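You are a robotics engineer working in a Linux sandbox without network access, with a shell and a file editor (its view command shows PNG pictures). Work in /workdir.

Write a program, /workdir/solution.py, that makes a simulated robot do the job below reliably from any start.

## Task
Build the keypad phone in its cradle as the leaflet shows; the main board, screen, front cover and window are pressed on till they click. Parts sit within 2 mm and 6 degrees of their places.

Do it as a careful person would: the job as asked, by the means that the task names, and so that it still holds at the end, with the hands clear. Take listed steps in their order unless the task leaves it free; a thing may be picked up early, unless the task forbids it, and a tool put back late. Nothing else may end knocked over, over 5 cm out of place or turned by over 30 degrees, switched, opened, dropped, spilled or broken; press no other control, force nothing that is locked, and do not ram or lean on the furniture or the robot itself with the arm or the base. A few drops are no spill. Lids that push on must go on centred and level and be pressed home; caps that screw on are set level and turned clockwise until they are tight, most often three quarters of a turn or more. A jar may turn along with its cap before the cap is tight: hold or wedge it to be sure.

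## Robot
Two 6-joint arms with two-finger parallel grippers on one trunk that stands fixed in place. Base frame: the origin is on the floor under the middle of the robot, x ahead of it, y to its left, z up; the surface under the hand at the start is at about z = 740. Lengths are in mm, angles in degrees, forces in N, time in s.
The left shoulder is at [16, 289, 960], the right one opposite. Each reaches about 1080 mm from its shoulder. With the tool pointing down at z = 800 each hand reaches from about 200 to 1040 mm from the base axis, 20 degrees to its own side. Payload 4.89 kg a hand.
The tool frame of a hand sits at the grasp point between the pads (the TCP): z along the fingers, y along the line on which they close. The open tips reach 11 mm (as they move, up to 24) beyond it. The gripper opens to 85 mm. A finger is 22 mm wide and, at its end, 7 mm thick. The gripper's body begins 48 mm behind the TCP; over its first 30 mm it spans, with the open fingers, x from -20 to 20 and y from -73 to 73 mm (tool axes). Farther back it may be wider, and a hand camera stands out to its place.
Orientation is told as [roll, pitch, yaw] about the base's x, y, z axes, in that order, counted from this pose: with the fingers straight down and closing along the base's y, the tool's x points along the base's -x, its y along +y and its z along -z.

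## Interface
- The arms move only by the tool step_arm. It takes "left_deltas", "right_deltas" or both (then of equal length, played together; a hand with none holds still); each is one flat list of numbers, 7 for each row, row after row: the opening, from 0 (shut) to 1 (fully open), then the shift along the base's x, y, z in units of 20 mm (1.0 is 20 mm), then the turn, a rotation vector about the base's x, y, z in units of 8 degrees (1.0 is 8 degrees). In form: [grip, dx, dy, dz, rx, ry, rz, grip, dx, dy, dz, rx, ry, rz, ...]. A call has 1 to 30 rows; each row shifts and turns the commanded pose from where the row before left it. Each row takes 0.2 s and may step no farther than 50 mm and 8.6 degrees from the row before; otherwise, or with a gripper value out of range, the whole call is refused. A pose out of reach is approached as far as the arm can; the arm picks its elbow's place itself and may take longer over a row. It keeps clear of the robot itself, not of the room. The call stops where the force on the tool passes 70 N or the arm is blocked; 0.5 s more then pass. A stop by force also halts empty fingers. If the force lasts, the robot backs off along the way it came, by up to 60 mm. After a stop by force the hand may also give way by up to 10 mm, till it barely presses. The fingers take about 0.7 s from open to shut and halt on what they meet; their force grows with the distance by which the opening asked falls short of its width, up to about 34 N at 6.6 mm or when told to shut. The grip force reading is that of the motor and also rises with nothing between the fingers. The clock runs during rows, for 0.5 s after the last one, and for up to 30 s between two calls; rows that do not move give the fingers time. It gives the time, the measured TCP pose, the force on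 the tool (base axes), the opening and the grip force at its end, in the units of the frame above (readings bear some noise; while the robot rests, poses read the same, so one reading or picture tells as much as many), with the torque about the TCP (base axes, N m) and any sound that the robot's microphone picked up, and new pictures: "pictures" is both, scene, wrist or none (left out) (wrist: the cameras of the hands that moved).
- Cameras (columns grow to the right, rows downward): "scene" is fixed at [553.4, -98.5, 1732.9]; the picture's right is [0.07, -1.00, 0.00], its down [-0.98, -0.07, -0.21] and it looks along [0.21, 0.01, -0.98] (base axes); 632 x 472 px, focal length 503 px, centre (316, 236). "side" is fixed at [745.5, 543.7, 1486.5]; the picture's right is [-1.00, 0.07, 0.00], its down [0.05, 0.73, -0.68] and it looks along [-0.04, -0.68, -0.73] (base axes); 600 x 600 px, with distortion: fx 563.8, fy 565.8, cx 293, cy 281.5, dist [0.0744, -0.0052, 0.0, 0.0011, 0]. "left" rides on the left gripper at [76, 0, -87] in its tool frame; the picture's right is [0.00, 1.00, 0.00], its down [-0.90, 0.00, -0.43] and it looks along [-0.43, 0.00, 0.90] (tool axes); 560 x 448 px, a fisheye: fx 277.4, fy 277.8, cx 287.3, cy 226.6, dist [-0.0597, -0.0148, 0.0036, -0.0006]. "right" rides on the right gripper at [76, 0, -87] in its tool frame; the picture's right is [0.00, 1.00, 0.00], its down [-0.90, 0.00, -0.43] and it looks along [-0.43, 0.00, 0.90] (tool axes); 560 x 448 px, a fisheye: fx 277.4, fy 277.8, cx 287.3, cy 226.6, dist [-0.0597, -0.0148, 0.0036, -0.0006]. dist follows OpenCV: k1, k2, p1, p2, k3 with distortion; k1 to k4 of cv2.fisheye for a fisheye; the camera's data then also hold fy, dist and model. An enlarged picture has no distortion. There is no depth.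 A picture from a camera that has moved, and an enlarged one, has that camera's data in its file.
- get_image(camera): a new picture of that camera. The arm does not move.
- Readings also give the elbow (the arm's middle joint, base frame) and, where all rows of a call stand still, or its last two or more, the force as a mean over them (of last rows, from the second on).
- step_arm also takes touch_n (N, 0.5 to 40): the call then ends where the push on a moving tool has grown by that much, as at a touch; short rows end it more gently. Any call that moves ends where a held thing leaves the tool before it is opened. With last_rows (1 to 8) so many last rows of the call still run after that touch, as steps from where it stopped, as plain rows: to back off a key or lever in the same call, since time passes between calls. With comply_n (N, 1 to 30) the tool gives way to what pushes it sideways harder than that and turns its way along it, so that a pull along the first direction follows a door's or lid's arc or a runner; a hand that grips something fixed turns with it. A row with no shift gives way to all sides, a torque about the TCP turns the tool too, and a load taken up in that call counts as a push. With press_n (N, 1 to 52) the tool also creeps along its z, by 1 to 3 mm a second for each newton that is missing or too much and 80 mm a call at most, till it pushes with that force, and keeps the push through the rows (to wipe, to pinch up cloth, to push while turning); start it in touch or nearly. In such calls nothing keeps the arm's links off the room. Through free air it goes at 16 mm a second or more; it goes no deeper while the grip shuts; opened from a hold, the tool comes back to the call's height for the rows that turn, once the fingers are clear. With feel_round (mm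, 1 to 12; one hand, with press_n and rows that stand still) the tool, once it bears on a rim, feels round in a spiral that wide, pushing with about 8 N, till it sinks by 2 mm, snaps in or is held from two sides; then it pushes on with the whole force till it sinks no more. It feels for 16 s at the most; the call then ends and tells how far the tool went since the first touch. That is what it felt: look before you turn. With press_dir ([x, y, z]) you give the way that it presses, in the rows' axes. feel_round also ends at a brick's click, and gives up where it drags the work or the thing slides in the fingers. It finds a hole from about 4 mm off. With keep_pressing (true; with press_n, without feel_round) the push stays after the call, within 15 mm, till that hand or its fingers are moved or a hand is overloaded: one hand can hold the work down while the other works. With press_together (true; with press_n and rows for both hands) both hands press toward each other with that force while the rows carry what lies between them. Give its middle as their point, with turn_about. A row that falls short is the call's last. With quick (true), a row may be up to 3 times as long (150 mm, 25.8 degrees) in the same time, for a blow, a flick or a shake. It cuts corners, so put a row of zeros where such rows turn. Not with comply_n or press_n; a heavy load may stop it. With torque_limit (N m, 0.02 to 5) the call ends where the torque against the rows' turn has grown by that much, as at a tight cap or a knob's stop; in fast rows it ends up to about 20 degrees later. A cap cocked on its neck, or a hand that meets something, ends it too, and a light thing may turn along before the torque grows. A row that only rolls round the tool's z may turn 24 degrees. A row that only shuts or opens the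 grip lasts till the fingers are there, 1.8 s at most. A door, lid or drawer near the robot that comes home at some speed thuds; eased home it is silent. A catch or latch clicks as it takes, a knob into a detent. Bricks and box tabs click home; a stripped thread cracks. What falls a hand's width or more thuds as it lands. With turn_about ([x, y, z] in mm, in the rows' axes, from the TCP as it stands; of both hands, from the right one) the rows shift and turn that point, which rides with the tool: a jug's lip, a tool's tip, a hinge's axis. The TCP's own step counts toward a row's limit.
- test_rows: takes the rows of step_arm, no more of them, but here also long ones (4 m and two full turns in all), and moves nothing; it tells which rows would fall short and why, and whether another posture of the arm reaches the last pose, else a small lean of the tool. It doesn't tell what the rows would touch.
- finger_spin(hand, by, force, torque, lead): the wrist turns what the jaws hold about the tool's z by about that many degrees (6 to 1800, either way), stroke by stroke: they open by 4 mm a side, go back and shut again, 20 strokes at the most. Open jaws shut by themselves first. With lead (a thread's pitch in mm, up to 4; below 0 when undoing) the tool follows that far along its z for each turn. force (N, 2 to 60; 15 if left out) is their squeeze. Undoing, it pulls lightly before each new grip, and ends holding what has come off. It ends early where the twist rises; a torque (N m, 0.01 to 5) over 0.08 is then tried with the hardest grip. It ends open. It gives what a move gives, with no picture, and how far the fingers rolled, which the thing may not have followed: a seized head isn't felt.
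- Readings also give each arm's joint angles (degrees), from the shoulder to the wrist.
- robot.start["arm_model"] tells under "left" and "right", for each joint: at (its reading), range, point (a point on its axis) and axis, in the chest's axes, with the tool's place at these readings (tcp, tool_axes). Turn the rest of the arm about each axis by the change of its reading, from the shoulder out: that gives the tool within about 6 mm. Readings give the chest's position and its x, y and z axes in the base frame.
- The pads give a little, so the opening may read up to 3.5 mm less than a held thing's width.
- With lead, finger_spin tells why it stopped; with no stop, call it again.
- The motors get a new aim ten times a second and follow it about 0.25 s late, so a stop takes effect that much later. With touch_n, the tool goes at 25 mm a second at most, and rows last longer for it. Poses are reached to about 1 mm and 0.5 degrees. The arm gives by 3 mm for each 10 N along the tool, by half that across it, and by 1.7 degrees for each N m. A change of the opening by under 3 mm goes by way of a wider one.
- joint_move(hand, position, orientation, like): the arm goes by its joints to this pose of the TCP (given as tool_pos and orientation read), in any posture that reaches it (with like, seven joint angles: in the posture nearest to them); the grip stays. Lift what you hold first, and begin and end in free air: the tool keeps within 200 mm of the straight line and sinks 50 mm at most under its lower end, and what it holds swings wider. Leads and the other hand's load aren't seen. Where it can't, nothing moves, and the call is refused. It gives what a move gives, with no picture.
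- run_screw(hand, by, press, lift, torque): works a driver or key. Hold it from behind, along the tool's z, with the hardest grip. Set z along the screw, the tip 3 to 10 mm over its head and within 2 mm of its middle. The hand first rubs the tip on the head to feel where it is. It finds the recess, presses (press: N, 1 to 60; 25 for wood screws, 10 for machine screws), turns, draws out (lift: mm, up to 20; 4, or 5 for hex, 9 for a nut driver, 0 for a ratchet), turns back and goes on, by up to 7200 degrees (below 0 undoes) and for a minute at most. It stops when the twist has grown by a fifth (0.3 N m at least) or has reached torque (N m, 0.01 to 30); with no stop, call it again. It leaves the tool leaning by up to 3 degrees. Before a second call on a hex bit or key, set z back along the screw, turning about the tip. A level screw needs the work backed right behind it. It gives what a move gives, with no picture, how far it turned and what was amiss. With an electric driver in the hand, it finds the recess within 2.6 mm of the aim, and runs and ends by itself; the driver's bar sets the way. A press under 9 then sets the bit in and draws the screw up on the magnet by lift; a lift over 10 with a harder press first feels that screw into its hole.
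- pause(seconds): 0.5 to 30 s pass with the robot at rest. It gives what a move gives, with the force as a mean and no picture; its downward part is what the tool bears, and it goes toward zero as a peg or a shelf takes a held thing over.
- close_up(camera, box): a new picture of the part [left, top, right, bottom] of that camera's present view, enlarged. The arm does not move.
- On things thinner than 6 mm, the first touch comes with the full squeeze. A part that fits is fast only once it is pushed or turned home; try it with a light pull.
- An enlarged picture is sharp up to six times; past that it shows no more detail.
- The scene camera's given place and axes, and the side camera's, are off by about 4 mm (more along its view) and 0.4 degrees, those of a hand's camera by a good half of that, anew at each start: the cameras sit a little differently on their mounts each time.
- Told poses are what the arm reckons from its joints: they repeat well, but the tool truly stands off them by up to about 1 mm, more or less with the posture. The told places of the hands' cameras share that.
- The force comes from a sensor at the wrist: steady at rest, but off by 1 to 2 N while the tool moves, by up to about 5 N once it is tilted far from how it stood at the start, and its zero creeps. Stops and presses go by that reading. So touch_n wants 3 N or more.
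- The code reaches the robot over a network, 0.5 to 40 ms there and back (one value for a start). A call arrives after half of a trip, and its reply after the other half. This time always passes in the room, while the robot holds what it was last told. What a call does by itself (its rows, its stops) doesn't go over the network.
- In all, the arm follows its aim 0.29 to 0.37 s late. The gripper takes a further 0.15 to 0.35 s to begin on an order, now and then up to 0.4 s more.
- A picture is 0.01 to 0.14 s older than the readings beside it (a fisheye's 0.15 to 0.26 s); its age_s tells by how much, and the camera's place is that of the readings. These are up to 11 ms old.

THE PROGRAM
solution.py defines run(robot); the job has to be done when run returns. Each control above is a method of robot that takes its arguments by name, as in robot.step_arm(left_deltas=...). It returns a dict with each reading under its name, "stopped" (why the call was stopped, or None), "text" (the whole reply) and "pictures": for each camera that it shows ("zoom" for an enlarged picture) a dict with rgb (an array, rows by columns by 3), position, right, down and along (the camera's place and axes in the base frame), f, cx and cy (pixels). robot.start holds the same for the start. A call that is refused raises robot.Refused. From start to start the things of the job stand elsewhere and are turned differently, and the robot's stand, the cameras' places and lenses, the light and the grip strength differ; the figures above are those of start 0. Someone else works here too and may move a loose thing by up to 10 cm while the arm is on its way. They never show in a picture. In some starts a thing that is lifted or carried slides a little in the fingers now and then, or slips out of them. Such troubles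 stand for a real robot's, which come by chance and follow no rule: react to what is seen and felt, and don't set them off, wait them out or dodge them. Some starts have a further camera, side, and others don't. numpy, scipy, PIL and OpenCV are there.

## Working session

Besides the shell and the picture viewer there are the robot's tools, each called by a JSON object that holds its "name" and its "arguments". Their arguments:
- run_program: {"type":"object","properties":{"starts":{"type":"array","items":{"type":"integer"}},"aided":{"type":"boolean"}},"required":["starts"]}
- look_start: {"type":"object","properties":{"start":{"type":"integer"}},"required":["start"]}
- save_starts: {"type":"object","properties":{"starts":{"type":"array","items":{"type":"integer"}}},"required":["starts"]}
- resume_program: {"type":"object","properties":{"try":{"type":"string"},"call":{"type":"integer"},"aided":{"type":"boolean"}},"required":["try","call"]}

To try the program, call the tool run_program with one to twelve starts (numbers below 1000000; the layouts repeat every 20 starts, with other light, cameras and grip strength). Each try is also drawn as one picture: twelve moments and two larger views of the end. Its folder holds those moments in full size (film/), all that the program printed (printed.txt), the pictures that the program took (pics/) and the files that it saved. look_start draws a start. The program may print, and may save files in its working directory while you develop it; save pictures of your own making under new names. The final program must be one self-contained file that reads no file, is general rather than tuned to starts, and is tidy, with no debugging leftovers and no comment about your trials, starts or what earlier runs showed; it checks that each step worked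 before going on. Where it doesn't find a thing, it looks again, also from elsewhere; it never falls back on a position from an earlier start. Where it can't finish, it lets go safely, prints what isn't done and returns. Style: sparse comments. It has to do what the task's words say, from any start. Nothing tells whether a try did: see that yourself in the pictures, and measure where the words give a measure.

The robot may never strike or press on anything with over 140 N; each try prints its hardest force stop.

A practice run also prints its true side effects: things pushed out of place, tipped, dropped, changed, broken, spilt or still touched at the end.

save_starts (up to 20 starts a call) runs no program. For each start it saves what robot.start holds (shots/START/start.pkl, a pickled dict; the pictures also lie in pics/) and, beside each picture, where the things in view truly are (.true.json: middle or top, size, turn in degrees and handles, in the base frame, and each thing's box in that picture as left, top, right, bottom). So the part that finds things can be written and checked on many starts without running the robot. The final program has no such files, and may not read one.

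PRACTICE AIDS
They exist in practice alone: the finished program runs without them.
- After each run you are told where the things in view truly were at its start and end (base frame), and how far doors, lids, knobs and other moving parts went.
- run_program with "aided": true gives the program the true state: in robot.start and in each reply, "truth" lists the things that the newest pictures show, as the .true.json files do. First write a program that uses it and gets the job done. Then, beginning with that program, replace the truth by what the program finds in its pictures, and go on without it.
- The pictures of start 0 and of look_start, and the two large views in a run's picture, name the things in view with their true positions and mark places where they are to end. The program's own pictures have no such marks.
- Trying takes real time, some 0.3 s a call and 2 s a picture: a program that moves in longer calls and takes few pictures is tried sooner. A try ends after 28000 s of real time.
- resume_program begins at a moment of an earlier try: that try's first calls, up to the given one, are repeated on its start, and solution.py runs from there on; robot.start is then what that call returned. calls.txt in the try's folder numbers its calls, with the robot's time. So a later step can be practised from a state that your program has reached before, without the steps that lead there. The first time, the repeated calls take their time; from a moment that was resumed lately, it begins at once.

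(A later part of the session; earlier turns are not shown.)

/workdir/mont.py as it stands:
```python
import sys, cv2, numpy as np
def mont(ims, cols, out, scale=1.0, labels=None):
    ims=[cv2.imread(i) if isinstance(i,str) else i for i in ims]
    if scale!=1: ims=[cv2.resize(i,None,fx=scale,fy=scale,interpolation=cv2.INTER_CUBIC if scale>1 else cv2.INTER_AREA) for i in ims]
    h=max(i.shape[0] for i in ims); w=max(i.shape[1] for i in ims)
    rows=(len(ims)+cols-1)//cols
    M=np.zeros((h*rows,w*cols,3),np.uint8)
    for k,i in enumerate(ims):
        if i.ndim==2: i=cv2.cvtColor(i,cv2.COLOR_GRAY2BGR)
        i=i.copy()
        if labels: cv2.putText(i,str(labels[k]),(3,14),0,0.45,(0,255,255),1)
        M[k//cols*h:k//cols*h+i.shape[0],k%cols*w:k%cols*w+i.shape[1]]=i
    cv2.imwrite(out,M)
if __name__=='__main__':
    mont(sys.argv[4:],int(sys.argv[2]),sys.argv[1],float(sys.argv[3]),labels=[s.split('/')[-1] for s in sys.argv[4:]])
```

{"name": "run_program", "arguments": {"starts": [0]}}

```text
start 0: the program ran to its end; ended at 43 s after 39 calls; force stops 0; side effects: none; picture: runs/004_start0/film.png
truly, at the start (base frame, mm): back shell middle [677.0, -52.0, 745.0], turned 163.0 degrees; slim battery middle [809.0, 106.0, 754.0], turned -114.0 degrees; round loudspeaker middle [770.0, 166.0, 754.0], turned -114.0 degrees; vibration motor middle [754.0, 131.0, 754.0], turned -114.0 degrees; square camera middle [738.0, 95.0, 754.0], turned -114.0 degrees; torch lamp middle [724.0, 186.0, 754.0], turned -114.0 degrees; earpiece middle [709.0, 152.0, 753.0], turned -114.0 degrees; microphone middle [692.0, 115.0, 753.0], turned -114.0 degrees; number keypad middle [775.0, -223.0, 754.0], turned -102.0 degrees; call keypad middle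 [833.0, -314.0, 754.0], turned -102.0 degrees; main board middle [651.0, 178.0, 752.0], turned -114.0 degrees; small screen middle [847.0, -246.0, 753.0], turned -102.0 degrees; front cover middle [645.0, -251.0, 749.0], turned 16.0 degrees; screen window middle [761.0, -289.0, 752.0], turned -102.0 degrees; small parts board middle [729.0, 143.0, 745.0], turned -114.0 degrees; button cap middle [688.0, 365.0, 756.0], turned -90.0 degrees
truly, at the end (base frame, mm): back shell middle [677.0, -52.0, 745.0], turned 163.0 degrees; slim battery middle [809.0, 106.0, 754.0], turned -114.0 degrees; round loudspeaker middle [770.0, 166.0, 754.0], turned -114.0 degrees; vibration motor middle [754.0, 131.0, 754.0], turned -114.0 degrees; square camera middle [738.0, 95.0, 754.0], turned -114.0 degrees; torch lamp middle [724.0, 186.0, 754.0], turned -114.0 degrees; earpiece middle [709.0, 152.0, 753.0], turned -114.0 degrees; microphone middle [692.0, 115.0, 753.0], turned -114.0 degrees; number keypad middle [775.0, -223.0, 754.0], turned -102.0 degrees; call keypad middle [833.0, -314.0, 754.0], turned -102.0 degrees; main board middle [651.0, 178.0, 752.0], turned -114.0 degrees; small screen middle [847.0, -246.0, 753.0], turned -102.0 degrees; front cover middle [645.0, -251.0, 749.0], turned 16.0 degrees; screen window middle [761.0, -289.0, 752.0], turned -102.0 degrees; small parts board middle [729.0, 143.0, 745.0], turned -114.0 degrees; fascia parts board middle [758.0, -256.0, 745.0], turned -102.0 degrees
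0.1  0. ] F [ 0.3  0.  -0.6] w 33.8 None
left t 29.9 aim [600  30 800] (0, 0, 0) err [0.8 0.1 0.2] [-0.3 -0.1  0. ] F [ 0.  -0.1 -0.6] w 50.9 None
left t 30.7 aim [600  30 770] (0, 0, 0) err [-0.6 -0.4 -0.1] [0.2 0.  0. ] F [-0.1 -0.1  0.3] w 50.9 None
left t 32.8 aim [600  30 735] (0, 0, 0) err [-0.7 -0.4 25.8] [0.2 0.1 0. ] F [-0.2  0.   0.8] w 50.9 stopped in row 8 (left hand): the force on the tool changed by as much as was asked; the commanded pose now lies on the row's line, as far along as the tool got
t: 32.8
left_tool_pos: [599.3, 29.6, 760.8]
left_orientation: [0.2, 0.1, 0.0]
left_force: [-0.2, 0.0, 0.8]
left_wrist_torque: [0.02, -0.05, 0.02]
left_grip_width: 50.9
left_grasp_force: 0.1
left_joint angles: [24.3, 40.8, 0.0, 94.6, 135.2, 90.1, 24.4]
left_elbow: [309.9, 299.0, 1281.9]
right_tool_pos: [549.2, -363.3, 1068.4]
right_orientation: [-0.1, 0.0, 0.0]
right_force: [0.2, -0.3, -0.1]
right_wrist_torque: [0.05, 0.02, 0.01]
right_grip_width: 85.1
right_grasp_force: 0.1
right_joint angles: [-9.2, -1.5, 0.0, 102.5, 101.0, 90.1, -9.2]
right_elbow: [50.0, -410.9, 1385.0]
left joints allow a t
[599.3  29.5 760.8] [0.2 0.1 0. ] [-0.2  0.5  0.4]
left t 34.8 aim [600  30 800] (0, 0, 0) err [ 0.7  0.1 -0.4] [-0.4  0.   0. ] F [ 0.3  0.  -0.3] w 50.9 None
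left t 36.6 aim [600  30 800] (0, 0, 0) err [-0.6 -0.2  0.4] [0.1 0.1 0. ] F [ 0.2 -0.1 -0.5] w 84.7 None
left t 37.4 aim [600  30 770] (0, 0, 0) err [ 0.5 -0.1  0.2] [0.2 0.1 0. ] F [0.1 0.  0. ] w 84.7 None
left t 40.4 aim [600  30 735] (0, 0, 0) err [ 0.5  0.  15.9] [0.1 0.1 0. ] F [0.1 0.  0.9] w 84.7 stopped in row 12 (left hand): the force on the tool changed by as much as was asked; the commanded pose now lies on the row's line, as far along as the tool got
t: 40.4
left_tool_pos: [600.5, 30.0, 750.9]
left_orientation: [0.1, 0.1, 0.0]
left_force: [0.1, 0.0, 0.9]
left_wrist_torque: [0.0, -0.01, 0.02]
left_grip_width: 84.7
left_grasp_force: 0.2
left_joint angles: [24.2, 41.8, 0.0, 94.6, 136.3, 90.0, 24.3]
left_elbow: [314.9, 297.0, 1276.9]
right_tool_pos: [549.2, -363.3, 1068.4]
right_orientation: [-0.1, 0.0, 0.0]
right_force: [0.5, -0.6, -0.2]
right_wrist_torque: [0.09, 0.06, 0.01]
right_grip_width: 85.1
right_grasp_force: 0.0
right_joint angles: [-9.2, -1.5, 0.0, 102.5, 101.0, 90.1, -9.2]
right_elbow: [50.0, -410.9, 1385.0]
left joints allow a tur
[600.5  29.9 750.9] [0.1 0.1 0.1] [0.2 0.2 0.8]
left t 42.6 aim [600  30 800] (0, 0, 0) err [0.2 0.1 0.3] [ 0.1 -0.4  0. ] F [ 0.   0.  -0.8] w 84.7 None
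```

```bash
cd /workdir; grep -v -E '^(left|right)_|^chest' runs/004_start0/printed.txt | cut -c1-520; python3 mont.py v/a.png 3 1.1 $(ls runs/004_start0/pics/0*.png | grep -v 000_)
```

```text
left t 2.3 aim [677 -52 800] (0, 0, 0) err [ 0.  -0.5 -0.6] [0.2 0.2 0. ] F [-0.3 -0.1  0.1] w 85.1 None
t: 2.3
left joints allow a turn about the tool's z of: [200.0, -140.0]
['stopped', 'text', 't', 'left_tool_pos', 'left_orientation', 'left_force', 'left_wrist_torque', 'left_grip_width', 'left_grasp_force', 'left_joint angles', 'left_elbow', 'right_tool_pos', 'right_orientation', 'right_force', 'right_wrist_torque', 'right_grip_width', 'right_grasp_force', 'right_joint angles', 'right_elbow', "left joints allow a turn about the tool's z of", 'chest position', 'chest axes', 'pictures']
[677.  -52.2 799.6] [0. 0. 0.]
[677.  -52.2 799.6] [0. 0. 0.]
left t 4.7 aim [677 -52 800] (0, 0, 0) err [ 0.  -0.2 -0.4] [0. 0. 0.] F [-0.1  0.1 -0.2] w 85.1 None
left t 5.5 aim [677 -52 800] (0, 0, 0) err [-0.1  0.9  0.4] [0. 0. 0.] F [-0.1  0.1 -0.2] w 85.1 None
zoom [135, 118, 435, 358] 1.45 times; it has an f, cx and cy of its own {'position': array([600.2, -51. , 887.8]), 'right': array([ 9.e-04,  1.e+00, -1.e-04]), 'down': array([ 9.019e-01, -8.000e-04,  4.320e-01]), 'along': array([ 4.320e-01, -5.000e-04, -9.019e-01]), 'f': 402.4, 'cx': 285.6, 'cy': 254.2, 'age_s': 0.227} (560, 560, 3)
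zoom [235, 198, 335, 278] 5.45 times; it has an f, cx and cy of its own {'position': array([600.2, -51. , 887.8]), 'right': array([ 9.e-04,  1.e+00, -1.e-04]), 'down': array([ 9.019e-01, -8.000e-04,  4.320e-01]), 'along': array([ 4.320e-01, -4.000e-04, -9.019e-01]), 'f': 1512.9, 'cx': 293.1, 'cy': 215.1, 'age_s': 0.243} (560, 560, 3)
left t 6.7 aim [730 -52 800] (0, 0, 0) err [ 0.3 -0.4 -0.7] [0.  0.2 0. ] F [-0.1 -0.1 -0.1] w 85.1 None
zoom [138, 27, 438, 267] 1.17 times; it has an f, cx and cy of its own {'position': array([654.3, -52.2, 886.8]), 'right': array([1.4e-03, 1.0e+00, 2.0e-04]), 'down': array([ 0.903 , -0.0013,  0.4296]), 'along': array([ 4.296e-01, -5.000e-04, -9.030e-01]), 'f': 324.3, 'cx': 277.8, 'cy': 439.2, 'age_s': 0.226} (560, 560, 3)
zoom [245, 37, 370, 137] 3.44 times; it has an f, cx and cy of its own {'position': array([654.3, -52.1, 886.8]), 'right': array([1.4e-03, 1.0e+00, 1.0e-04]), 'down': array([ 0.9027, -0.0013,  0.4301]), 'along': array([ 4.301e-01, -5.000e-04, -9.027e-01]), 'f': 954.6, 'cx': 184.4, 'cy': 870.3, 'age_s': 0.243} (560, 560, 3)
left t 8.6 aim [730 -52 800] (0, 0, 0) err [0.2 0.2 0.4] [ 0.  -0.2  0. ] F [ 0.2 -0.1 -0.2] w 0.0 None
zoom [224, 223, 349, 323] 4.17 times; it has an f, cx and cy of its own {'position': array([653.4, -51.4, 887.4]), 'right': array([0.001, 1.   , 0.   ]), 'down': array([ 9.006e-01, -9.000e-04,  4.348e-01]), 'along': array([ 4.348e-01, -3.000e-04, -9.006e-01]), 'f': 1156.9, 'cx': 283.7, 'cy': 71.7, 'age_s': 0.233} (560, 560, 3)
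left t 11.1 aim [600  30 800] (0, 0, 0) err [-0.5 -0.1  0. ] [ 0.  -0.2  0. ] F [ 0.8 -0.1  0. ] w 8.0 None
left t 11.9 aim [600  30 770] (0, 0, 0) err [ 0.3 -0.4 -0.1] [0.  0.4 0. ] F [0.2 0.2 0.3] w 8.0 None
left t 13.5 aim [600  30 735] (0, 0, 0) err [ 0.1 -0.3 29.2] [0.  0.3 0. ] F [-0.1  0.1  0.8] w 8.0 stopped in row 6 (left hand): the force on the tool changed by as much as was asked; the commanded pose now lies on the row's line, as far along as the tool got
t: 13.5
left joints allow a tur
[600.1  29.8 764.2] [0.  0.3 0. ] [0.  0.  0.5]
left t 15.6 aim [600  30 800] (0, 0, 0) err [-0.1  0.   0.5] [ 0.  -0.2  0. ] F [-0.1 -0.1 -0.6] w 8.0 None
left t 17.4 aim [600  30 800] (0, 0, 0) err [-0.1  0.1 -0.3] [ 0.  -0.2  0. ] F [-0.1  0.2 -0.2] w 16.7 None
left t 18.2 aim [600  30 770] (0, 0, 0) err [-0.3 -0.3 -0.5] [-0.1  0.3  0. ] F [ 0.3 -0.3  0.1] w 16.7 None
left t 19.7 aim [600  30 735] (0, 0, 0) err [ 0.1  0.  29.2] [0.  0.2 0. ] F [-0.2 -0.2  0.4] w 16.7 stopped in row 5 (left hand): the force on the tool changed by as much as was asked; the commanded pose now lies on the row's line, as far along as the tool got
t: 19.7
left joints allow a tu
[600.2  30.  764.2] [-0.1  0.3  0. ] [0.3 0.  0.4]
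left t 21.8 aim [600  30 800] (0, 0, 0) err [-0.4  0.3 -0.2] [ 0.  -0.3  0. ] F [ 0.1  0.  -0.9] w 16.7 None
left t 23.6 aim [600  30 800] (0, 0, 0) err [ 0.8 -0.8 -0.2] [-0.1  0.2  0. ] F [ 0.3  0.1 -0.2] w 33.8 None
left t 24.4 aim [600  30 770] (0, 0, 0) err [-0.1  0.5  0.3] [0.2 0.  0. ] F [ 0.3 -0.3  0. ] w 33.8 None
left t 26.1 aim [600  30 735] (0, 0, 0) err [-0.3  0.7 28.1] [0.2 0.  0. ] F [ 0.  -0.5  0.3] w 33.8 stopped in row 6 (left hand): the force on the tool changed by as much as was asked; the commanded pose now lies on the row's line, as far along as the tool got
t: 26.1
left joints allow a tu
[599.7  30.7 763.2] [0.2 0.  0. ] [-0.3 -0.3  0.2]
left t 28.1 aim [600  30 800] (0, 0, 0) err [-0.5  0.2 -0.1] [ 0.2 -0.1  0. ] F [ 0.3  0.  -0.6] w 33.8 None
left t 29.9 aim [600  30 800] (0, 0, 0) err [0.8 0.1 0.2] [-0.3 -0.1  0. ] F [ 0.  -0.1 -0.6] w 50.9 None
left t 30.7 aim [600  30 770] (0, 0, 0) err [-0.6 -0.4 -0.1] [0.2 0.  0. ] F [-0.1 -0.1  0.3] w 50.9 None
left t 32.8 aim [600  30 735] (0, 0, 0) err [-0.7 -0.4 25.8] [0.2 0.1 0. ] F [-0.2  0.   0.8] w 50.9 stopped in row 8 (left hand): the force on the tool changed by as much as was asked; the commanded pose now lies on the row's line, as far along as the tool got
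t: 32.8
left joints allow a t
[599.3  29.5 760.8] [0.2 0.1 0. ] [-0.2  0.5  0.4]
left t 34.8 aim [600  30 800] (0, 0, 0) err [ 0.7  0.1 -0.4] [-0.4  0.   0. ] F [ 0.3  0.  -0.3] w 50.9 None
left t 36.6 aim [600  30 800] (0, 0, 0) err [-0.6 -0.2  0.4] [0.1 0.1 0. ] F [ 0.2 -0.1 -0.5] w 84.7 None
left t 37.4 aim [600  30 770] (0, 0, 0) err [ 0.5 -0.1  0.2] [0.2 0.1 0. ] F [0.1 0.  0. ] w 84.7 None
left t 40.4 aim [600  30 735] (0, 0, 0) err [ 0.5  0.  15.9] [0.1 0.1 0. ] F [0.1 0.  0.9] w 84.7 stopped in row 12 (left hand): the force on the tool changed by as much as was asked; the commanded pose now lies on the row's line, as far along as the tool got
t: 40.4
left joints allow a tur
[600.5  29.9 750.9] [0.1 0.1 0.1] [0.2 0.2 0.8]
left t 42.6 aim [600  30 800] (0, 0, 0) err [0.2 0.1 0.3] [ 0.1 -0.4  0. ] F [ 0.   0.  -0.8] w 84.7 None
```

View /workdir/v/a.png

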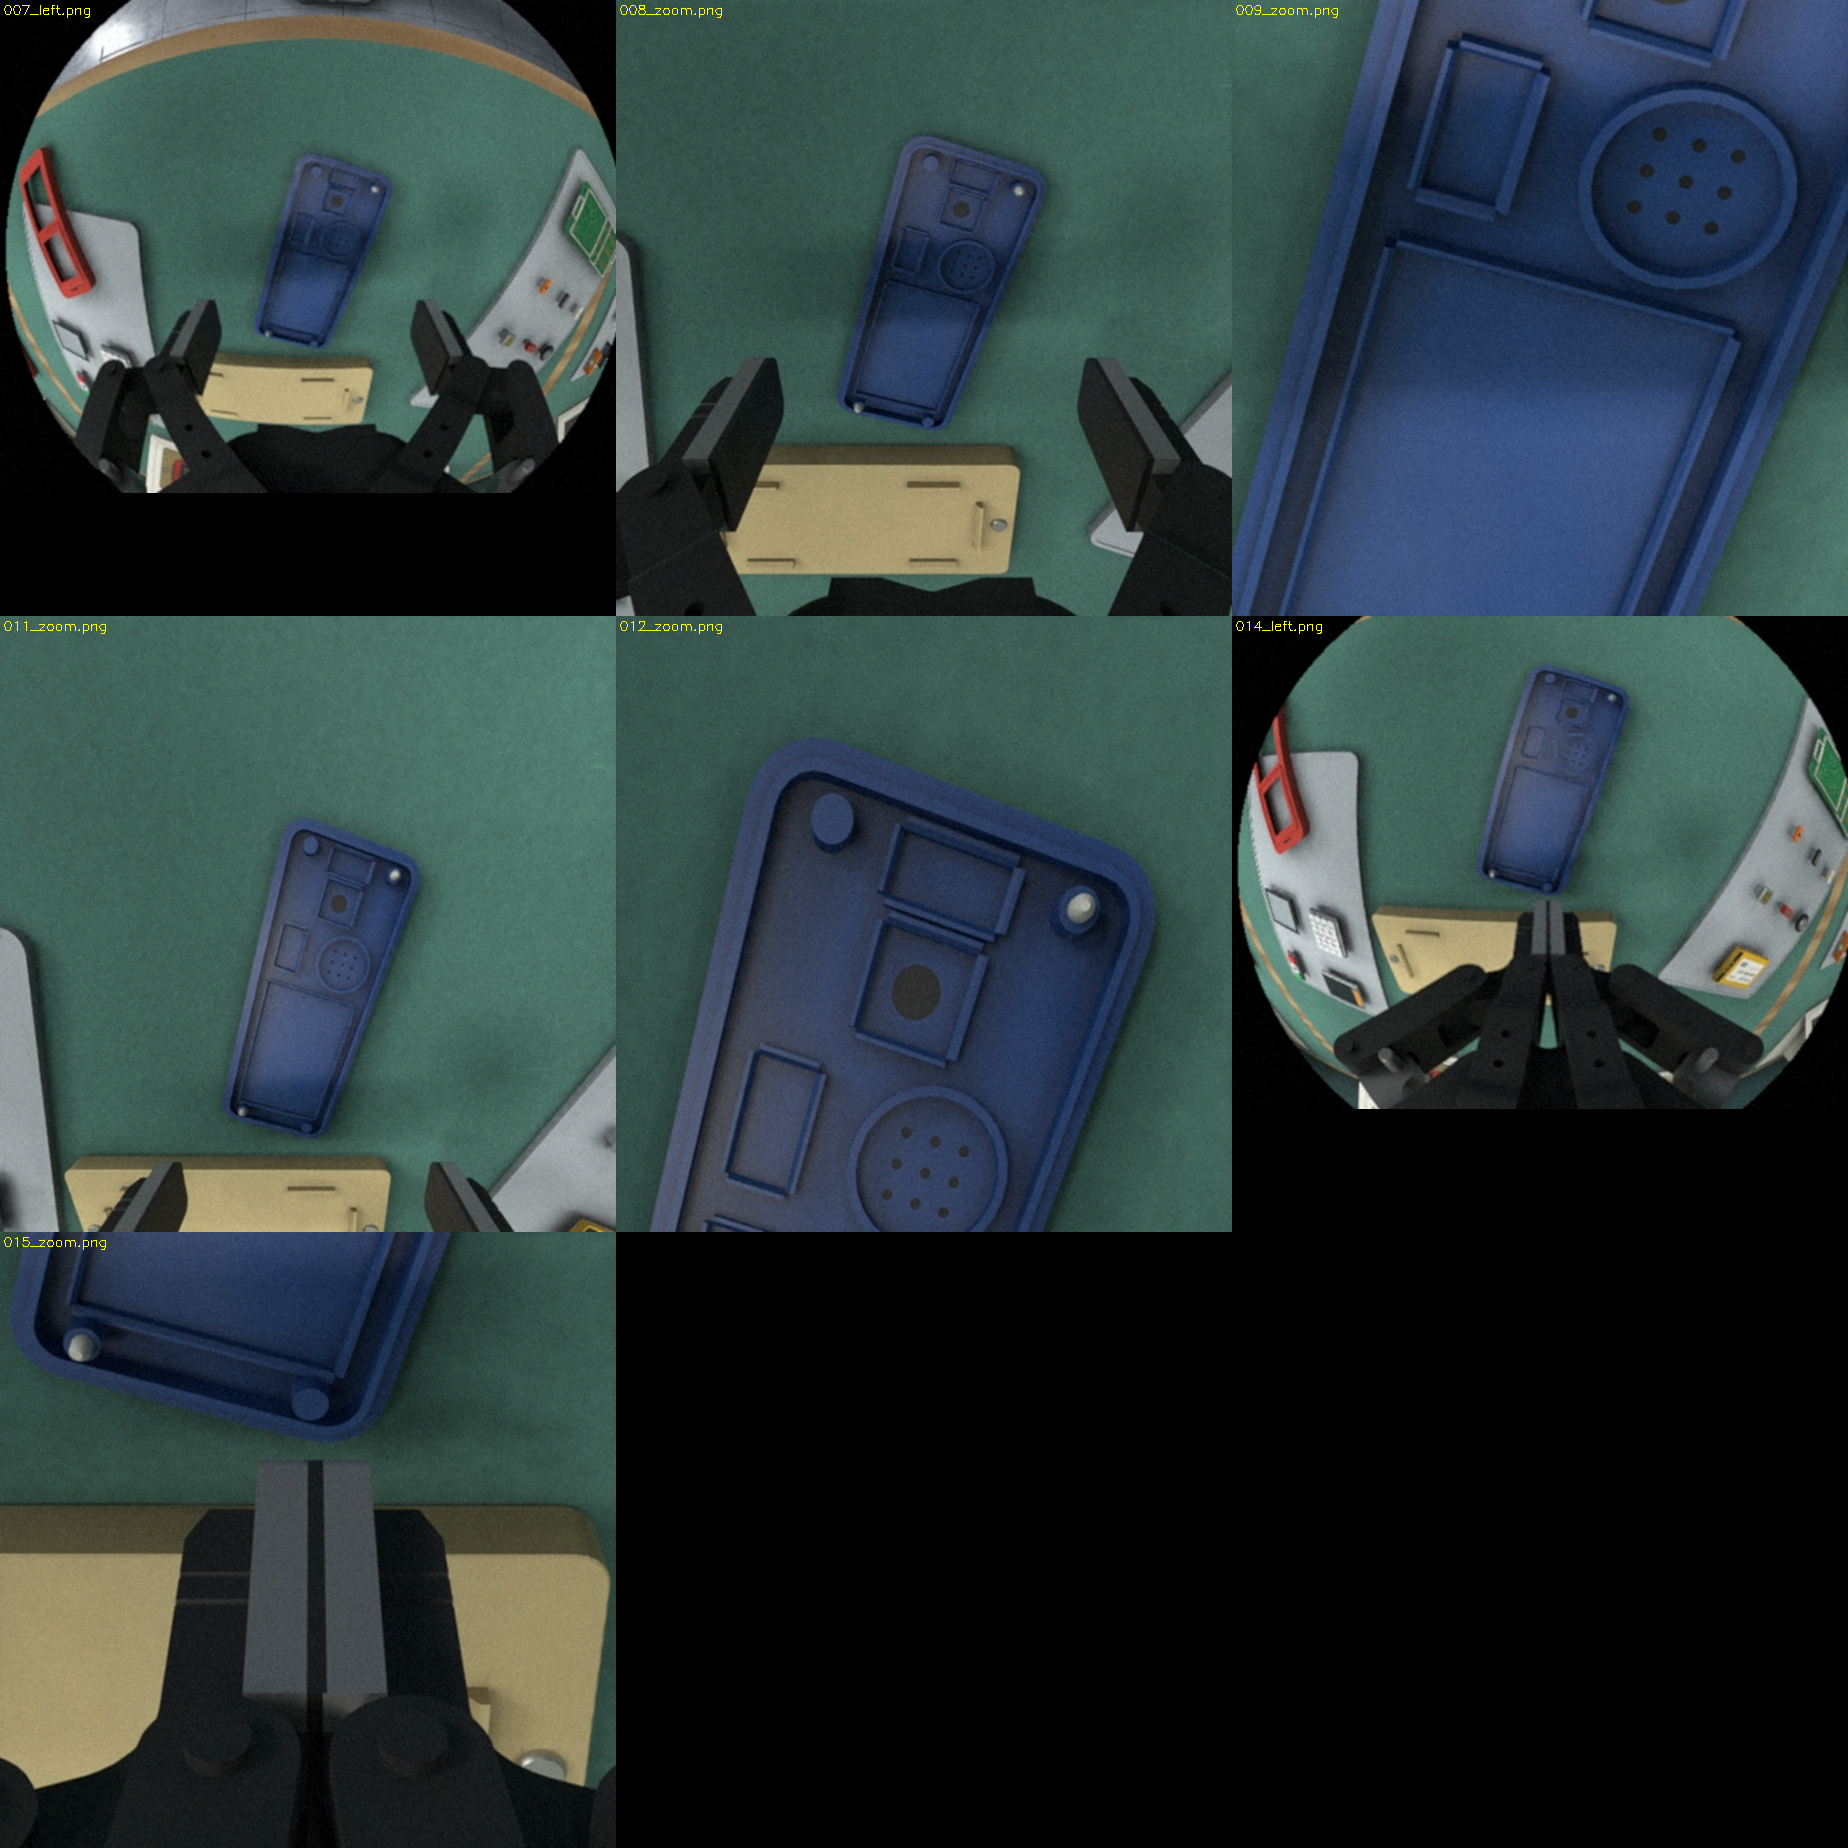

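```bash
cd /workdir; cat > base0.py <<'EOF'
import numpy as np, pickle, cv2, json
from scipy.spatial.transform import Rotation as Rot
R0=np.diag([-1.,1,-1])
META=[]
def E(o): return Rot.from_euler('xyz',o,degrees=True)
class Arm:
    def __init__(s,robot,name):
        s.r=robot; s.n=name; s.grip=1.0; s.take(robot.start); s.cp=s.p.copy(); s.cR=s.R
    def take(s,d):
        s.d=d; s.p=np.array(d[s.n+'_tool_pos'],float); s.o=np.array(d[s.n+'_orientation'],float)
        s.R=E(s.o); s.f=np.array(d[s.n+'_force']); s.w=d[s.n+'_grip_width']
    def rows(s,rows,**k):
        d=s.r.step_arm(**{s.n+'_deltas':[float(v) for r in rows for v in r]},**k); s.take(d); return d
    def move(s,p,o=(0,0,0),grip=None,step=40,rest=1,quiet=False,**k):
        if grip is not None: s.grip=grip
        Rg=o if isinstance(o,Rot) else E(o)
        dp=np.array(p,float)-s.cp; dr=(Rg*s.cR.inv()).as_rotvec(degrees=True)
        n=int(max(1,np.ceil(np.linalg.norm(dp)/step),np.ceil(np.linalg.norm(dr)/8)))
        d=s.rows([[s.grip,*(dp/n/20),*(dr/n/8)]]*n+[[s.grip,0,0,0,0,0,0]]*rest,**k)
        if d['stopped']:
            u=dp/max(1e-9,np.linalg.norm(dp)); s.cp=s.cp+u*((s.p-s.cp)@u)
        else: s.cp=np.array(p,float); s.cR=Rg
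        if not quiet or d['stopped']: print(s.n,'t',d['t'],'aim',np.round(p,1),'err',np.round(s.p-p,1),np.round((s.R*Rg.inv()).as_rotvec(degrees=True),1),'F',s.f,'w',s.w,(d['stopped'] or '')[:60])
        return d
def fish_project(c,P):
    v=np.array([c['right'],c['down'],c['along']])@(np.array(P,float)-c['position'])
    r=np.hypot(v[0],v[1]); th=np.arctan2(r,v[2]); k=c['dist']
    td=th*(1+k[0]*th**2+k[1]*th**4+k[2]*th**6+k[3]*th**8)
    return np.array([c['cx']+c['f']*td*v[0]/r,c['cy']+c['fy']*td*v[1]/r])
def cam_now(arm):
    c=dict(arm.r.start['pictures'][arm.n]); R=arm.R.as_matrix()@R0
    c['position']=arm.p+R@[76,0,-87]; c['right']=R@[0,1,0]; c['down']=R@[-.9019,0,-.4319]; c['along']=R@[-.4319,0,.9019]
    return c
def zoom(arm,P,rad,tag=''):
    c=cam_now(arm)
    U=np.array([fish_project(c,np.array(P)+[rad*np.cos(a),rad*np.sin(a),0]) for a in np.arange(0,6.28,.3)])
    m=(U.min(0)+U.max(0))/2; h=max(35,(U.max(0)-U.min(0)).max()/2)
    box=[int(max(0,m[0]-h)),int(max(0,m[1]-h)),int(min(560,m[0]+h)),int(min(448,m[1]+h))]
    d=arm.r.close_up(camera=arm.n,box=box); z=dict(d['pictures']['zoom'])
    z.update(tag=tag,tp=arm.p.copy(),to=arm.o.copy(),w=arm.w,hand=arm.n,box=box); META.append(z)
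    return z
def view(arm,P,yaw,tilt,dist,rad,tag,off=0):
    R=Rot.from_euler('z',yaw,degrees=True)*Rot.from_euler('y',-tilt,degrees=True)
    M=R.as_matrix()@R0; a=np.radians(25.6-off)
    p=np.array(P)-dist*(M@[-np.sin(a),0,np.cos(a)])-M@[76,0,-87]
    arm.move(p,R); return zoom(arm,P,rad,tag)
def dump(): pickle.dump(META,open('meta.pkl','wb'))
EOF
cat base0.py > solution.py; cat >> solution.py <<'EOF'
def run(robot):
    L=Arm(robot,'left'); R=Arm(robot,'right')
    C=[790,-97,752]
    L.move([700,-97,850])
    for yaw,tilt,dist,off in [(0,0,170,15),(0,0,260,15),(-60,0,170,15),(-90,0,170,20),(-90,0,260,15),(0,0,170,25),(60,0,170,15),(90,0,170,20),(90,0,260,15),(0,0,200,0),(0,20,220,10),(0,-20,170,10),(45,20,220,10),(-45,20,220,10)]:
        view(L,C,yaw,tilt,dist,85,'cradle',off)
    S=np.array([677,-52,745.]); u=np.array([np.cos(np.radians(163)),np.sin(np.radians(163)),0])
    for yaw,tilt,dist,off in [(-17,0,150,25),(-17,35,220,5),(73,0,150,25),(73,35,220,5),(-107+0,0,150,20),(-107,35,220,5)]:
        L.move(L.cp+[0,0,40],L.cR,quiet=True)
        if yaw==-107 and tilt==0: L.move(L.cp,(0,0,0),quiet=True)
        view(L,S,yaw,tilt,dist,65,'shell',off)
        for k in (-38,0,38): zoom(L,S+k*u,30,'shell')
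    L.move([700,100,880])
    B=np.array([651,178,752.]); u=np.array([np.cos(np.radians(-114)),np.sin(np.radians(-114)),0])
    for yaw,tilt,dist,off in [(-24,0,150,25),(-24,35,220,5),(66,0,150,25),(66,35,220,5)]:
        L.move(L.cp+[0,0,40],L.cR,quiet=True)
        view(L,B,yaw,tilt,dist,62,'board',off)
        for k in (-38,0,38): zoom(L,B+k*u,28,'board')
    parts={'battery':([809,106,754],35),'speaker':([770,166,754],14),'motor':([754,131,754],12),'camera':([738,95,754],12),'torch':([724,186,754],12),'earpiece':([709,152,753],12),'mic':([692,115,753],12)}
    for yaw,tilt,dist,off in [(66,0,140,25),(66,40,200,5),(-24,40,200,5),(-24,0,140,25)]:
        L.move(L.cp+[0,0,40],L.cR,quiet=True)
        for n,(P,r) in parts.items(): view(L,P,yaw,tilt,dist,r,n,off)
    L.move([600,300,950])
    R.move([700,-250,880])
    for yaw,tilt,dist,off in [(0,0,170,15),(0,0,260,15),(-90,0,170,20),(-90,0,260,15),(0,0,170,25),(90,0,170,20),(90,0,260,15),(0,20,220,10),(0,-20,170,10),(45,20,220,10),(-45,20,220,10)]:
        view(R,C,yaw,tilt,dist,85,'cradle',off)
    parts={'numpad':([775,-223,754],28),'callpad':([833,-314,754],24),'screen':([847,-246,753],32),'window':([761,-289,752],33),'cover':([645,-251,749],66)}
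    for yaw,tilt,dist,off in [(78,0,140,25),(78,40,200,5),(-12,40,200,5),(-12,0,140,25)]:
        R.move(R.cp+[0,0,40],R.cR,quiet=True)
        for n,(P,r) in parts.items():
            view(R,P,yaw,tilt,dist,r,n,off)
            if n=='cover':
                for k in (-35,35): zoom(R,np.array(P)+k*np.array([.96,.276,0]),32,n)
    dump()
EOF
```

```text
(no output)
```

{"name": "run_program", "arguments": {"starts": [0]}}

```text
start 0: the program ran to its end; ended at 185 s after 227 calls; force stops 0; side effects: none; picture: runs/005_start0/film.png
truly, at the start (base frame, mm): back shell middle [677.0, -52.0, 745.0], turned 163.0 degrees; slim battery middle [809.0, 106.0, 754.0], turned -114.0 degrees; round loudspeaker middle [770.0, 166.0, 754.0], turned -114.0 degrees; vibration motor middle [754.0, 131.0, 754.0], turned -114.0 degrees; square camera middle [738.0, 95.0, 754.0], turned -114.0 degrees; torch lamp middle [724.0, 186.0, 754.0], turned -114.0 degrees; earpiece middle [709.0, 152.0, 753.0], turned -114.0 degrees; microphone middle [692.0, 115.0, 753.0], turned -114.0 degrees; number keypad middle [775.0, -223.0, 754.0], turned -102.0 degrees; call keypad middle [833.0, -314.0, 754.0], turned -102.0 degrees; main board middle [651.0, 178.0, 752.0], turned -114.0 degrees; small screen middle [847.0, -246.0, 753.0], turned -102.0 degrees; front cover middle [645.0, -251.0, 749.0], turned 16.0 degrees; screen window middle [761.0, -289.0, 752.0], turned -102.0 degrees; small parts board middle [729.0, 143.0, 745.0], turned -114.0 degrees; button cap middle [688.0, 365.0, 756.0], turned -90.0 degrees
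truly, at the end (base frame, mm): back shell middle [677.0, -52.0, 745.0], turned 163.0 degrees; slim battery middle [809.0, 106.0, 754.0], turned -114.0 degrees; round loudspeaker middle [770.0, 166.0, 754.0], turned -114.0 degrees; vibration motor middle [754.0, 131.0, 754.0], turned -114.0 degrees; square camera middle [738.0, 95.0, 754.0], turned -114.0 degrees; torch lamp middle [724.0, 186.0, 754.0], turned -114.0 degrees; earpiece middle [709.0, 152.0, 753.0], turned -114.0 degrees; microphone middle [692.0, 115.0, 753.0], turned -114.0 degrees; number keypad middle [775.0, -223.0, 754.0], turned -102.0 degrees; call keypad middle [833.0, -314.0, 754.0], turned -102.0 degrees; main board middle [651.0, 178.0, 752.0], turned -114.0 degrees; small screen middle [847.0, -246.0, 753.0], turned -102.0 degrees; front cover middle [645.0, -251.0, 749.0], turned 16.0 degrees; screen window middle [761.0, -289.0, 752.0], turned -102.0 degrees; fascia parts board middle [758.0, -256.0, 745.0], turned -102.0 degrees; button cap middle [688.0, 365.0, 756.0], turned -90.0 degrees
75.1] err [0.9 0.5 0.2] [ 0.3 -0.2 -0.1] F [ 0.7 -0.9  0.3] w 85.1 
right t 139.1 aim [844.7 -97.  813.8] err [-3.5  0.7  4. ] [-0.  -2.5 -0.1] F [ 0.6  0.  -0.2] w 85.1 
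right t 141.6 aim [ 771.  -116.   875.1] err [-4.2 -0.4  3.9] [ 1.7 -1.7 -0.1] F [ 0.7 -0.6 -0.5] w 85.1 
right t 144.8 aim [771.  -78.  875.1] err [-4.  -0.   2.8] [-1.7 -1.6 -0.1] F [ 0.2 -0.8 -0.2] w 85.1 
right t 149.9 aim [ 790.5 -150.1  807. ] err [-4.5  0.3  2.8] [ 2.4 -0.4  0. ] F [ 0.4 -0.8  0.2] w 85.1 
right t 151.3 aim [ 848.5 -241.1  807. ] err [-4.6 -0.   2.8] [ 2.4 -0.4 -0.1] F [ 0.3 -0.5 -0.2] w 85.1 
right t 152.6 aim [ 862.5 -173.1  806. ] err [-4.3  0.6  2.6] [ 2.3 -0.4  0. ] F [ 0.5 -0.7 -0.2] w 85.1 
right t 154.1 aim [ 776.5 -216.1  805. ] err [-4.8  0.3  3.1] [ 2.3 -0.5 -0.1] F [ 0.7 -0.5  0.2] w 85.1 
right t 155.7 aim [ 660.5 -178.1  802. ] err [-4.4  0.4  2.4] [ 2.3 -0.5  0. ] F [ 0.7 -0.3  0. ] w 85.1 
right t 158.8 aim [ 762.5 -281.8  834.4] err [-3.6  0.1  3.1] [ 2.2 -0.5  0.2] F [ 0.9 -1.5 -0.3] w 85.1 
right t 160.3 aim [ 820.5 -372.8  834.4] err [-4.4 -0.1  2.9] [ 2.3 -0.5  0.3] F [ 1.  -1.7 -0.3] w 85.1 
right t 161.7 aim [ 834.5 -304.8  833.4] err [-4.5  0.9  2.7] [ 2.2 -0.5  0.2] F [ 0.9 -1.1 -0.3] w 85.1 
right t 163.1 aim [ 748.5 -347.8  832.4] err [-4.1  1.   3.2] [ 2.2 -0.6  0.2] F [ 0.9 -1.2 -0.1] w 85.1 
right t 164.8 aim [ 632.5 -309.8  829.4] err [-4.2  0.7  3.3] [ 2.2 -0.5  0.2] F [ 1.1 -1.3 -0.6] w 85.1 
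right t 169.1 aim [ 716.2 -210.5  834.4] err [-4.4  1.1  3.1] [-0.5 -2.3  0. ] F [ 0.3 -1.3 -0.2] w 85.1 
right t 170.6 aim [ 774.2 -301.5  834.4] err [-4.2  1.   2.6] [-0.5 -2.2  0. ] F [ 0.8 -1.  -0.5] w 85.1 
right t 171.8 aim [ 788.2 -233.5  833.4] err [-4.   0.8  3.1] [-0.6 -2.2 -0. ] F [ 0.3 -1.3 -0.5] w 85.1 
right t 173.3 aim [ 702.2 -276.5  832.4] err [-4.2  1.4  3. ] [-0.6 -2.3  0. ] F [ 0.7 -1.  -0.6] w 85.1 
right t 174.9 aim [ 586.2 -238.5  829.4] err [-4.5  1.7  3.5] [-0.6 -2.3  0. ] F [ 0.3 -1.4 -0.5] w 85.1 
right t 178.3 aim [ 847.9 -238.5  807. ] err [-4.5  1.   2.9] [-0.5 -2.3 -0.1] F [ 0.3 -0.5  0. ] w 85.1 
right t 179.7 aim [ 905.9 -329.5  807. ] err [-4.9  1.1  2.7] [-0.4 -2.4 -0.2] F [ 0.4 -0.5  0.3] w 85.1 
right t 181.0 aim [ 919.9 -261.5  806. ] err [-4.6  1.3  2.5] [-0.5 -2.4 -0.1] F [ 0.3 -1.   0.4] w 85.1 
right t 183.3 aim [ 833.9 -304.5  805. ] err [-4.2  2.5  3. ] [-0.4 -2.4 -0.2] F [ 0.1 -0.8 -0.1] w 85.1 
right t 185.1 aim [ 717.9 -266.5  802. ] err [-3.6  2.3  2.7] [-0.4 -2.5 -0.2] F [ 0.1 -0.8  0.1] w 85.1
```

```bash
cd /workdir; ls runs/005_start0; head -40 runs/005_start0/printed.txt
```

```text
calls.txt
film
film.png
meta.pkl
pics
printed.txt
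solution.py
left t 2.5 aim [700 -97 850] err [-0.5 -0.2 -0.6] [ 0.1  0.1 -0. ] F [ 0.1  0.  -0.2] w 85.1 
left t 3.9 aim [834.7 -97.  832.1] err [-13.3   1.    1. ] [-0.2 -0.1 -0. ] F [ 0.3 -0.3 -0.3] w 85.1 
left t 5.5 aim [818.2 -97.  920.6] err [-14.9   1.7   0.5] [-0.4 -0.5 -0. ] F [ 0.3  0.2 -0.5] w 85.1 
left t 7.8 aim [ 812.4 -135.7  832.1] err [-14.1   7.2  11.3] [-0.6 -0.2  7.5] F [ 0.2 -0.1 -0.1] w 85.1 
left t 9.5 aim [ 790.  -156.4  834.2] err [-14.7   6.8  11.3] [-0.4  0.3  7.7] F [0.5 0.1 0. ] w 85.1 
left t 10.9 aim [ 790.  -125.2  920.6] err [-14.2   6.8  11.2] [-0.5  0.2  7.7] F [ 0.3  0.  -0.5] w 85.1 
left t 12.8 aim [864.2 -97.  835. ] err [-59.3  -7.8  60.9] [ -0.4  -0.8 -45. ] F [ 0.1 -0.2 -0.2] w 85.1 
left t 15.2 aim [812.4 -58.3 832.1] err [-59.1  -9.2  61.1] [  0.7  -0.8 -45. ] F [ 0.1 -0.3 -0.2] w 85.1 
left t 16.9 aim [790.  -37.6 834.2] err [-59.4  -8.7  60.7] [  0.9  -0.4 -45. ] F [ 0.  -0.2  0.1] w 85.1 
left t 18.4 aim [790.  -68.8 920.6] err [-59.7  -8.6  60.6] [  1.   -0.4 -45.1] F [ 0.1 -0.3 -0.2] w 85.1 
left t 21.6 aim [779.6 -97.  845.4] err [-59.7  -7.9  60.3] [ -0.3  -0.8 -44.9] F [ 0.2 -0.2  0.3] w 85.1 
left t 23.1 aim [763.1 -97.  875.1] err [-60.1  -7.8  60. ] [ 15.   -0.8 -42.3] F [ 0.9 -0.7 -0.3] w 85.1 
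left t 24.8 aim [844.7 -97.  813.8] err [-81.6  -6.6  75. ] [-12.  -10.9 -43.4] F [ 0.  -0.4 -0.3] w 85.1 
left t 27.2 aim [ 771.  -116.   875.1] err [-81.9  -7.5  76. ] [ 20.6   5.5 -40.9] F [1.7 0.4 0. ] w 85.1 
left t 30.5 aim [771.  -78.  875.1] err [-81.4  -6.7  75.7] [  5.7 -21.  -40.9] F [ 1.  -1.9 -0.5] w 85.1 
left t 33.4 aim [748.2 -73.8 808. ] err [-81.5  -7.   75.8] [  0.2 -11.1 -44.9] F [ 0.2 -0.2  0. ] w 85.1 
left t 36.4 aim [610.7 -31.7 841.6] err [-81.8  -6.8  75.9] [ 24.3 -18.5 -34.8] F [ 2.3 -1.8 -0.3] w 85.1 
left t 40.8 aim [698.8  19.2 808. ] err [-82.1  -7.5  75.9] [ 11.6   0.  -44.9] F [-0.1  0.1 -0.3] w 85.1 
left t 43.4 aim [ 656.7 -118.3  841.6] err [-71.5  25.8  78.1] [  9.9  23.9 -36.9] F [1.5 1.4 0.5] w 85.1 
left t 51.0 aim [ 659.1 -110.7  807.3] err [-72.   24.9  77.8] [ -2.4   0.9 -45.1] F [ 0.  -0.5  0.1] w 85.1 
left t 54.0 aim [697.3  14.3 841.6] err [-71.9  25.3  78.3] [-10.3 -23.9 -36.9] F [-0.1 -2.5 -1.5] w 85.1 
left t 57.7 aim [700 100 880] err [-71.9  25.4  77.1] [  0.2  -3.  -45.1] F [ 0.4 -0.5 -0.4] w 85.1 
left t 60.4 aim [719.  147.7 815. ] err [-71.8  24.6  76.5] [ -0.9  -2.6 -45.1] F [ 0.4 -0.1 -0.2] w 85.1 
left t 63.4 aim [587.6 206.2 848.6] err [-72.9  24.5  76.9] [ 22.6 -13.2 -36.9] F [ 1.8 -2.3 -0.6] w 85.1 
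left t 67.8 aim [681.3 246.  815. ] err [-72.4  25.   77.3] [  2.4  -1.2 -45. ] F [-0.2 -0.6 -0.2] w 85.1 
left t 70.8 aim [622.8 114.6 848.6] err [-72.6  24.2  77.1] [ 13.   22.2 -36.9] F [2.  1.1 0.5] w 85.1 
left t 74.0 aim [839.3 174.1 807. ] err [-72.1  24.8  77. ] [  2.5  -1.3 -45. ] F [ 0.2 -0.4 -0.4] w 85.1 
left t 75.3 aim [800.3 234.1 807. ] err [-71.9  24.5  77.3] [  2.5  -1.3 -45. ] F [ 0.2 -0.4 -0.4] w 85.1 
left t 76.4 aim [784.3 199.1 807. ] err [-71.9  24.   77.5] [  2.5  -1.3 -45.1] F [ 0.1  0.  -0.3] w 85.1 
left t 77.5 aim [768.3 163.1 807. ] err [-72.   24.7  76.9] [  2.5  -1.3 -45. ] F [ 0.5  0.3 -0.3] w 85.1 
left t 78.9 aim [754.3 254.1 807. ] err [-72.2  24.3  77. ] [  2.4  -1.4 -45. ] F [ 0.7 -0.7 -0.3] w 85.1 
left t 80.0 aim [739.3 220.1 806. ] err [-72.3  24.7  76.8] [  2.5  -1.3 -45. ] F [ 0.1 -0.1 -0.5] w 85.1 
left t 81.2 aim [722.3 183.1 806. ] err [-72.4  24.6  76.6] [  2.5  -1.3 -45. ] F [ 0.2 -0.2 -0.2] w 85.1 
left t 84.1 aim [784.6  51.1 834.4] err [-72.3  23.8  76.9] [ 14.2  25.4 -34.8] F [2.2 1.7 0.9] w 85.1 
left t 85.4 aim [745.6 111.1 834.4] err [-72.3  24.   77.3] [ 14.1  25.3 -34.9] F [2.3 1.3 0.2] w 85.1 
left t 86.4 aim [729.6  76.1 834.4] err [-72.7  24.4  77.3] [ 14.3  25.3 -34.8] F [2.4 1.5 0.2] w 85.1 
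left t 87.5 aim [713.6  40.1 834.4] err [-72.6  23.9  77.1] [ 14.2  25.4 -34.8] F [2.2 1.7 0.4] w 85.1 
left t 88.9 aim [699.6 131.1 834.4] err [-72.7  24.3  77.7] [ 14.1  25.3 -34.9] F [2.3 1.1 0.4] w 85.1 
left t 90.0 aim [684.6  97.1 833.4] err [-73.1  23.9  77.2] [ 14.3  25.3 -34.8] F [2.3 1.6 0.5] w 85.1 
left t 91.2 aim [667.6  60.1 833.4] err [-73.1  23.7  77.5] [ 14.2  25.4 -34.8] F [2.6 1.7 0.4] w 85.1 
```

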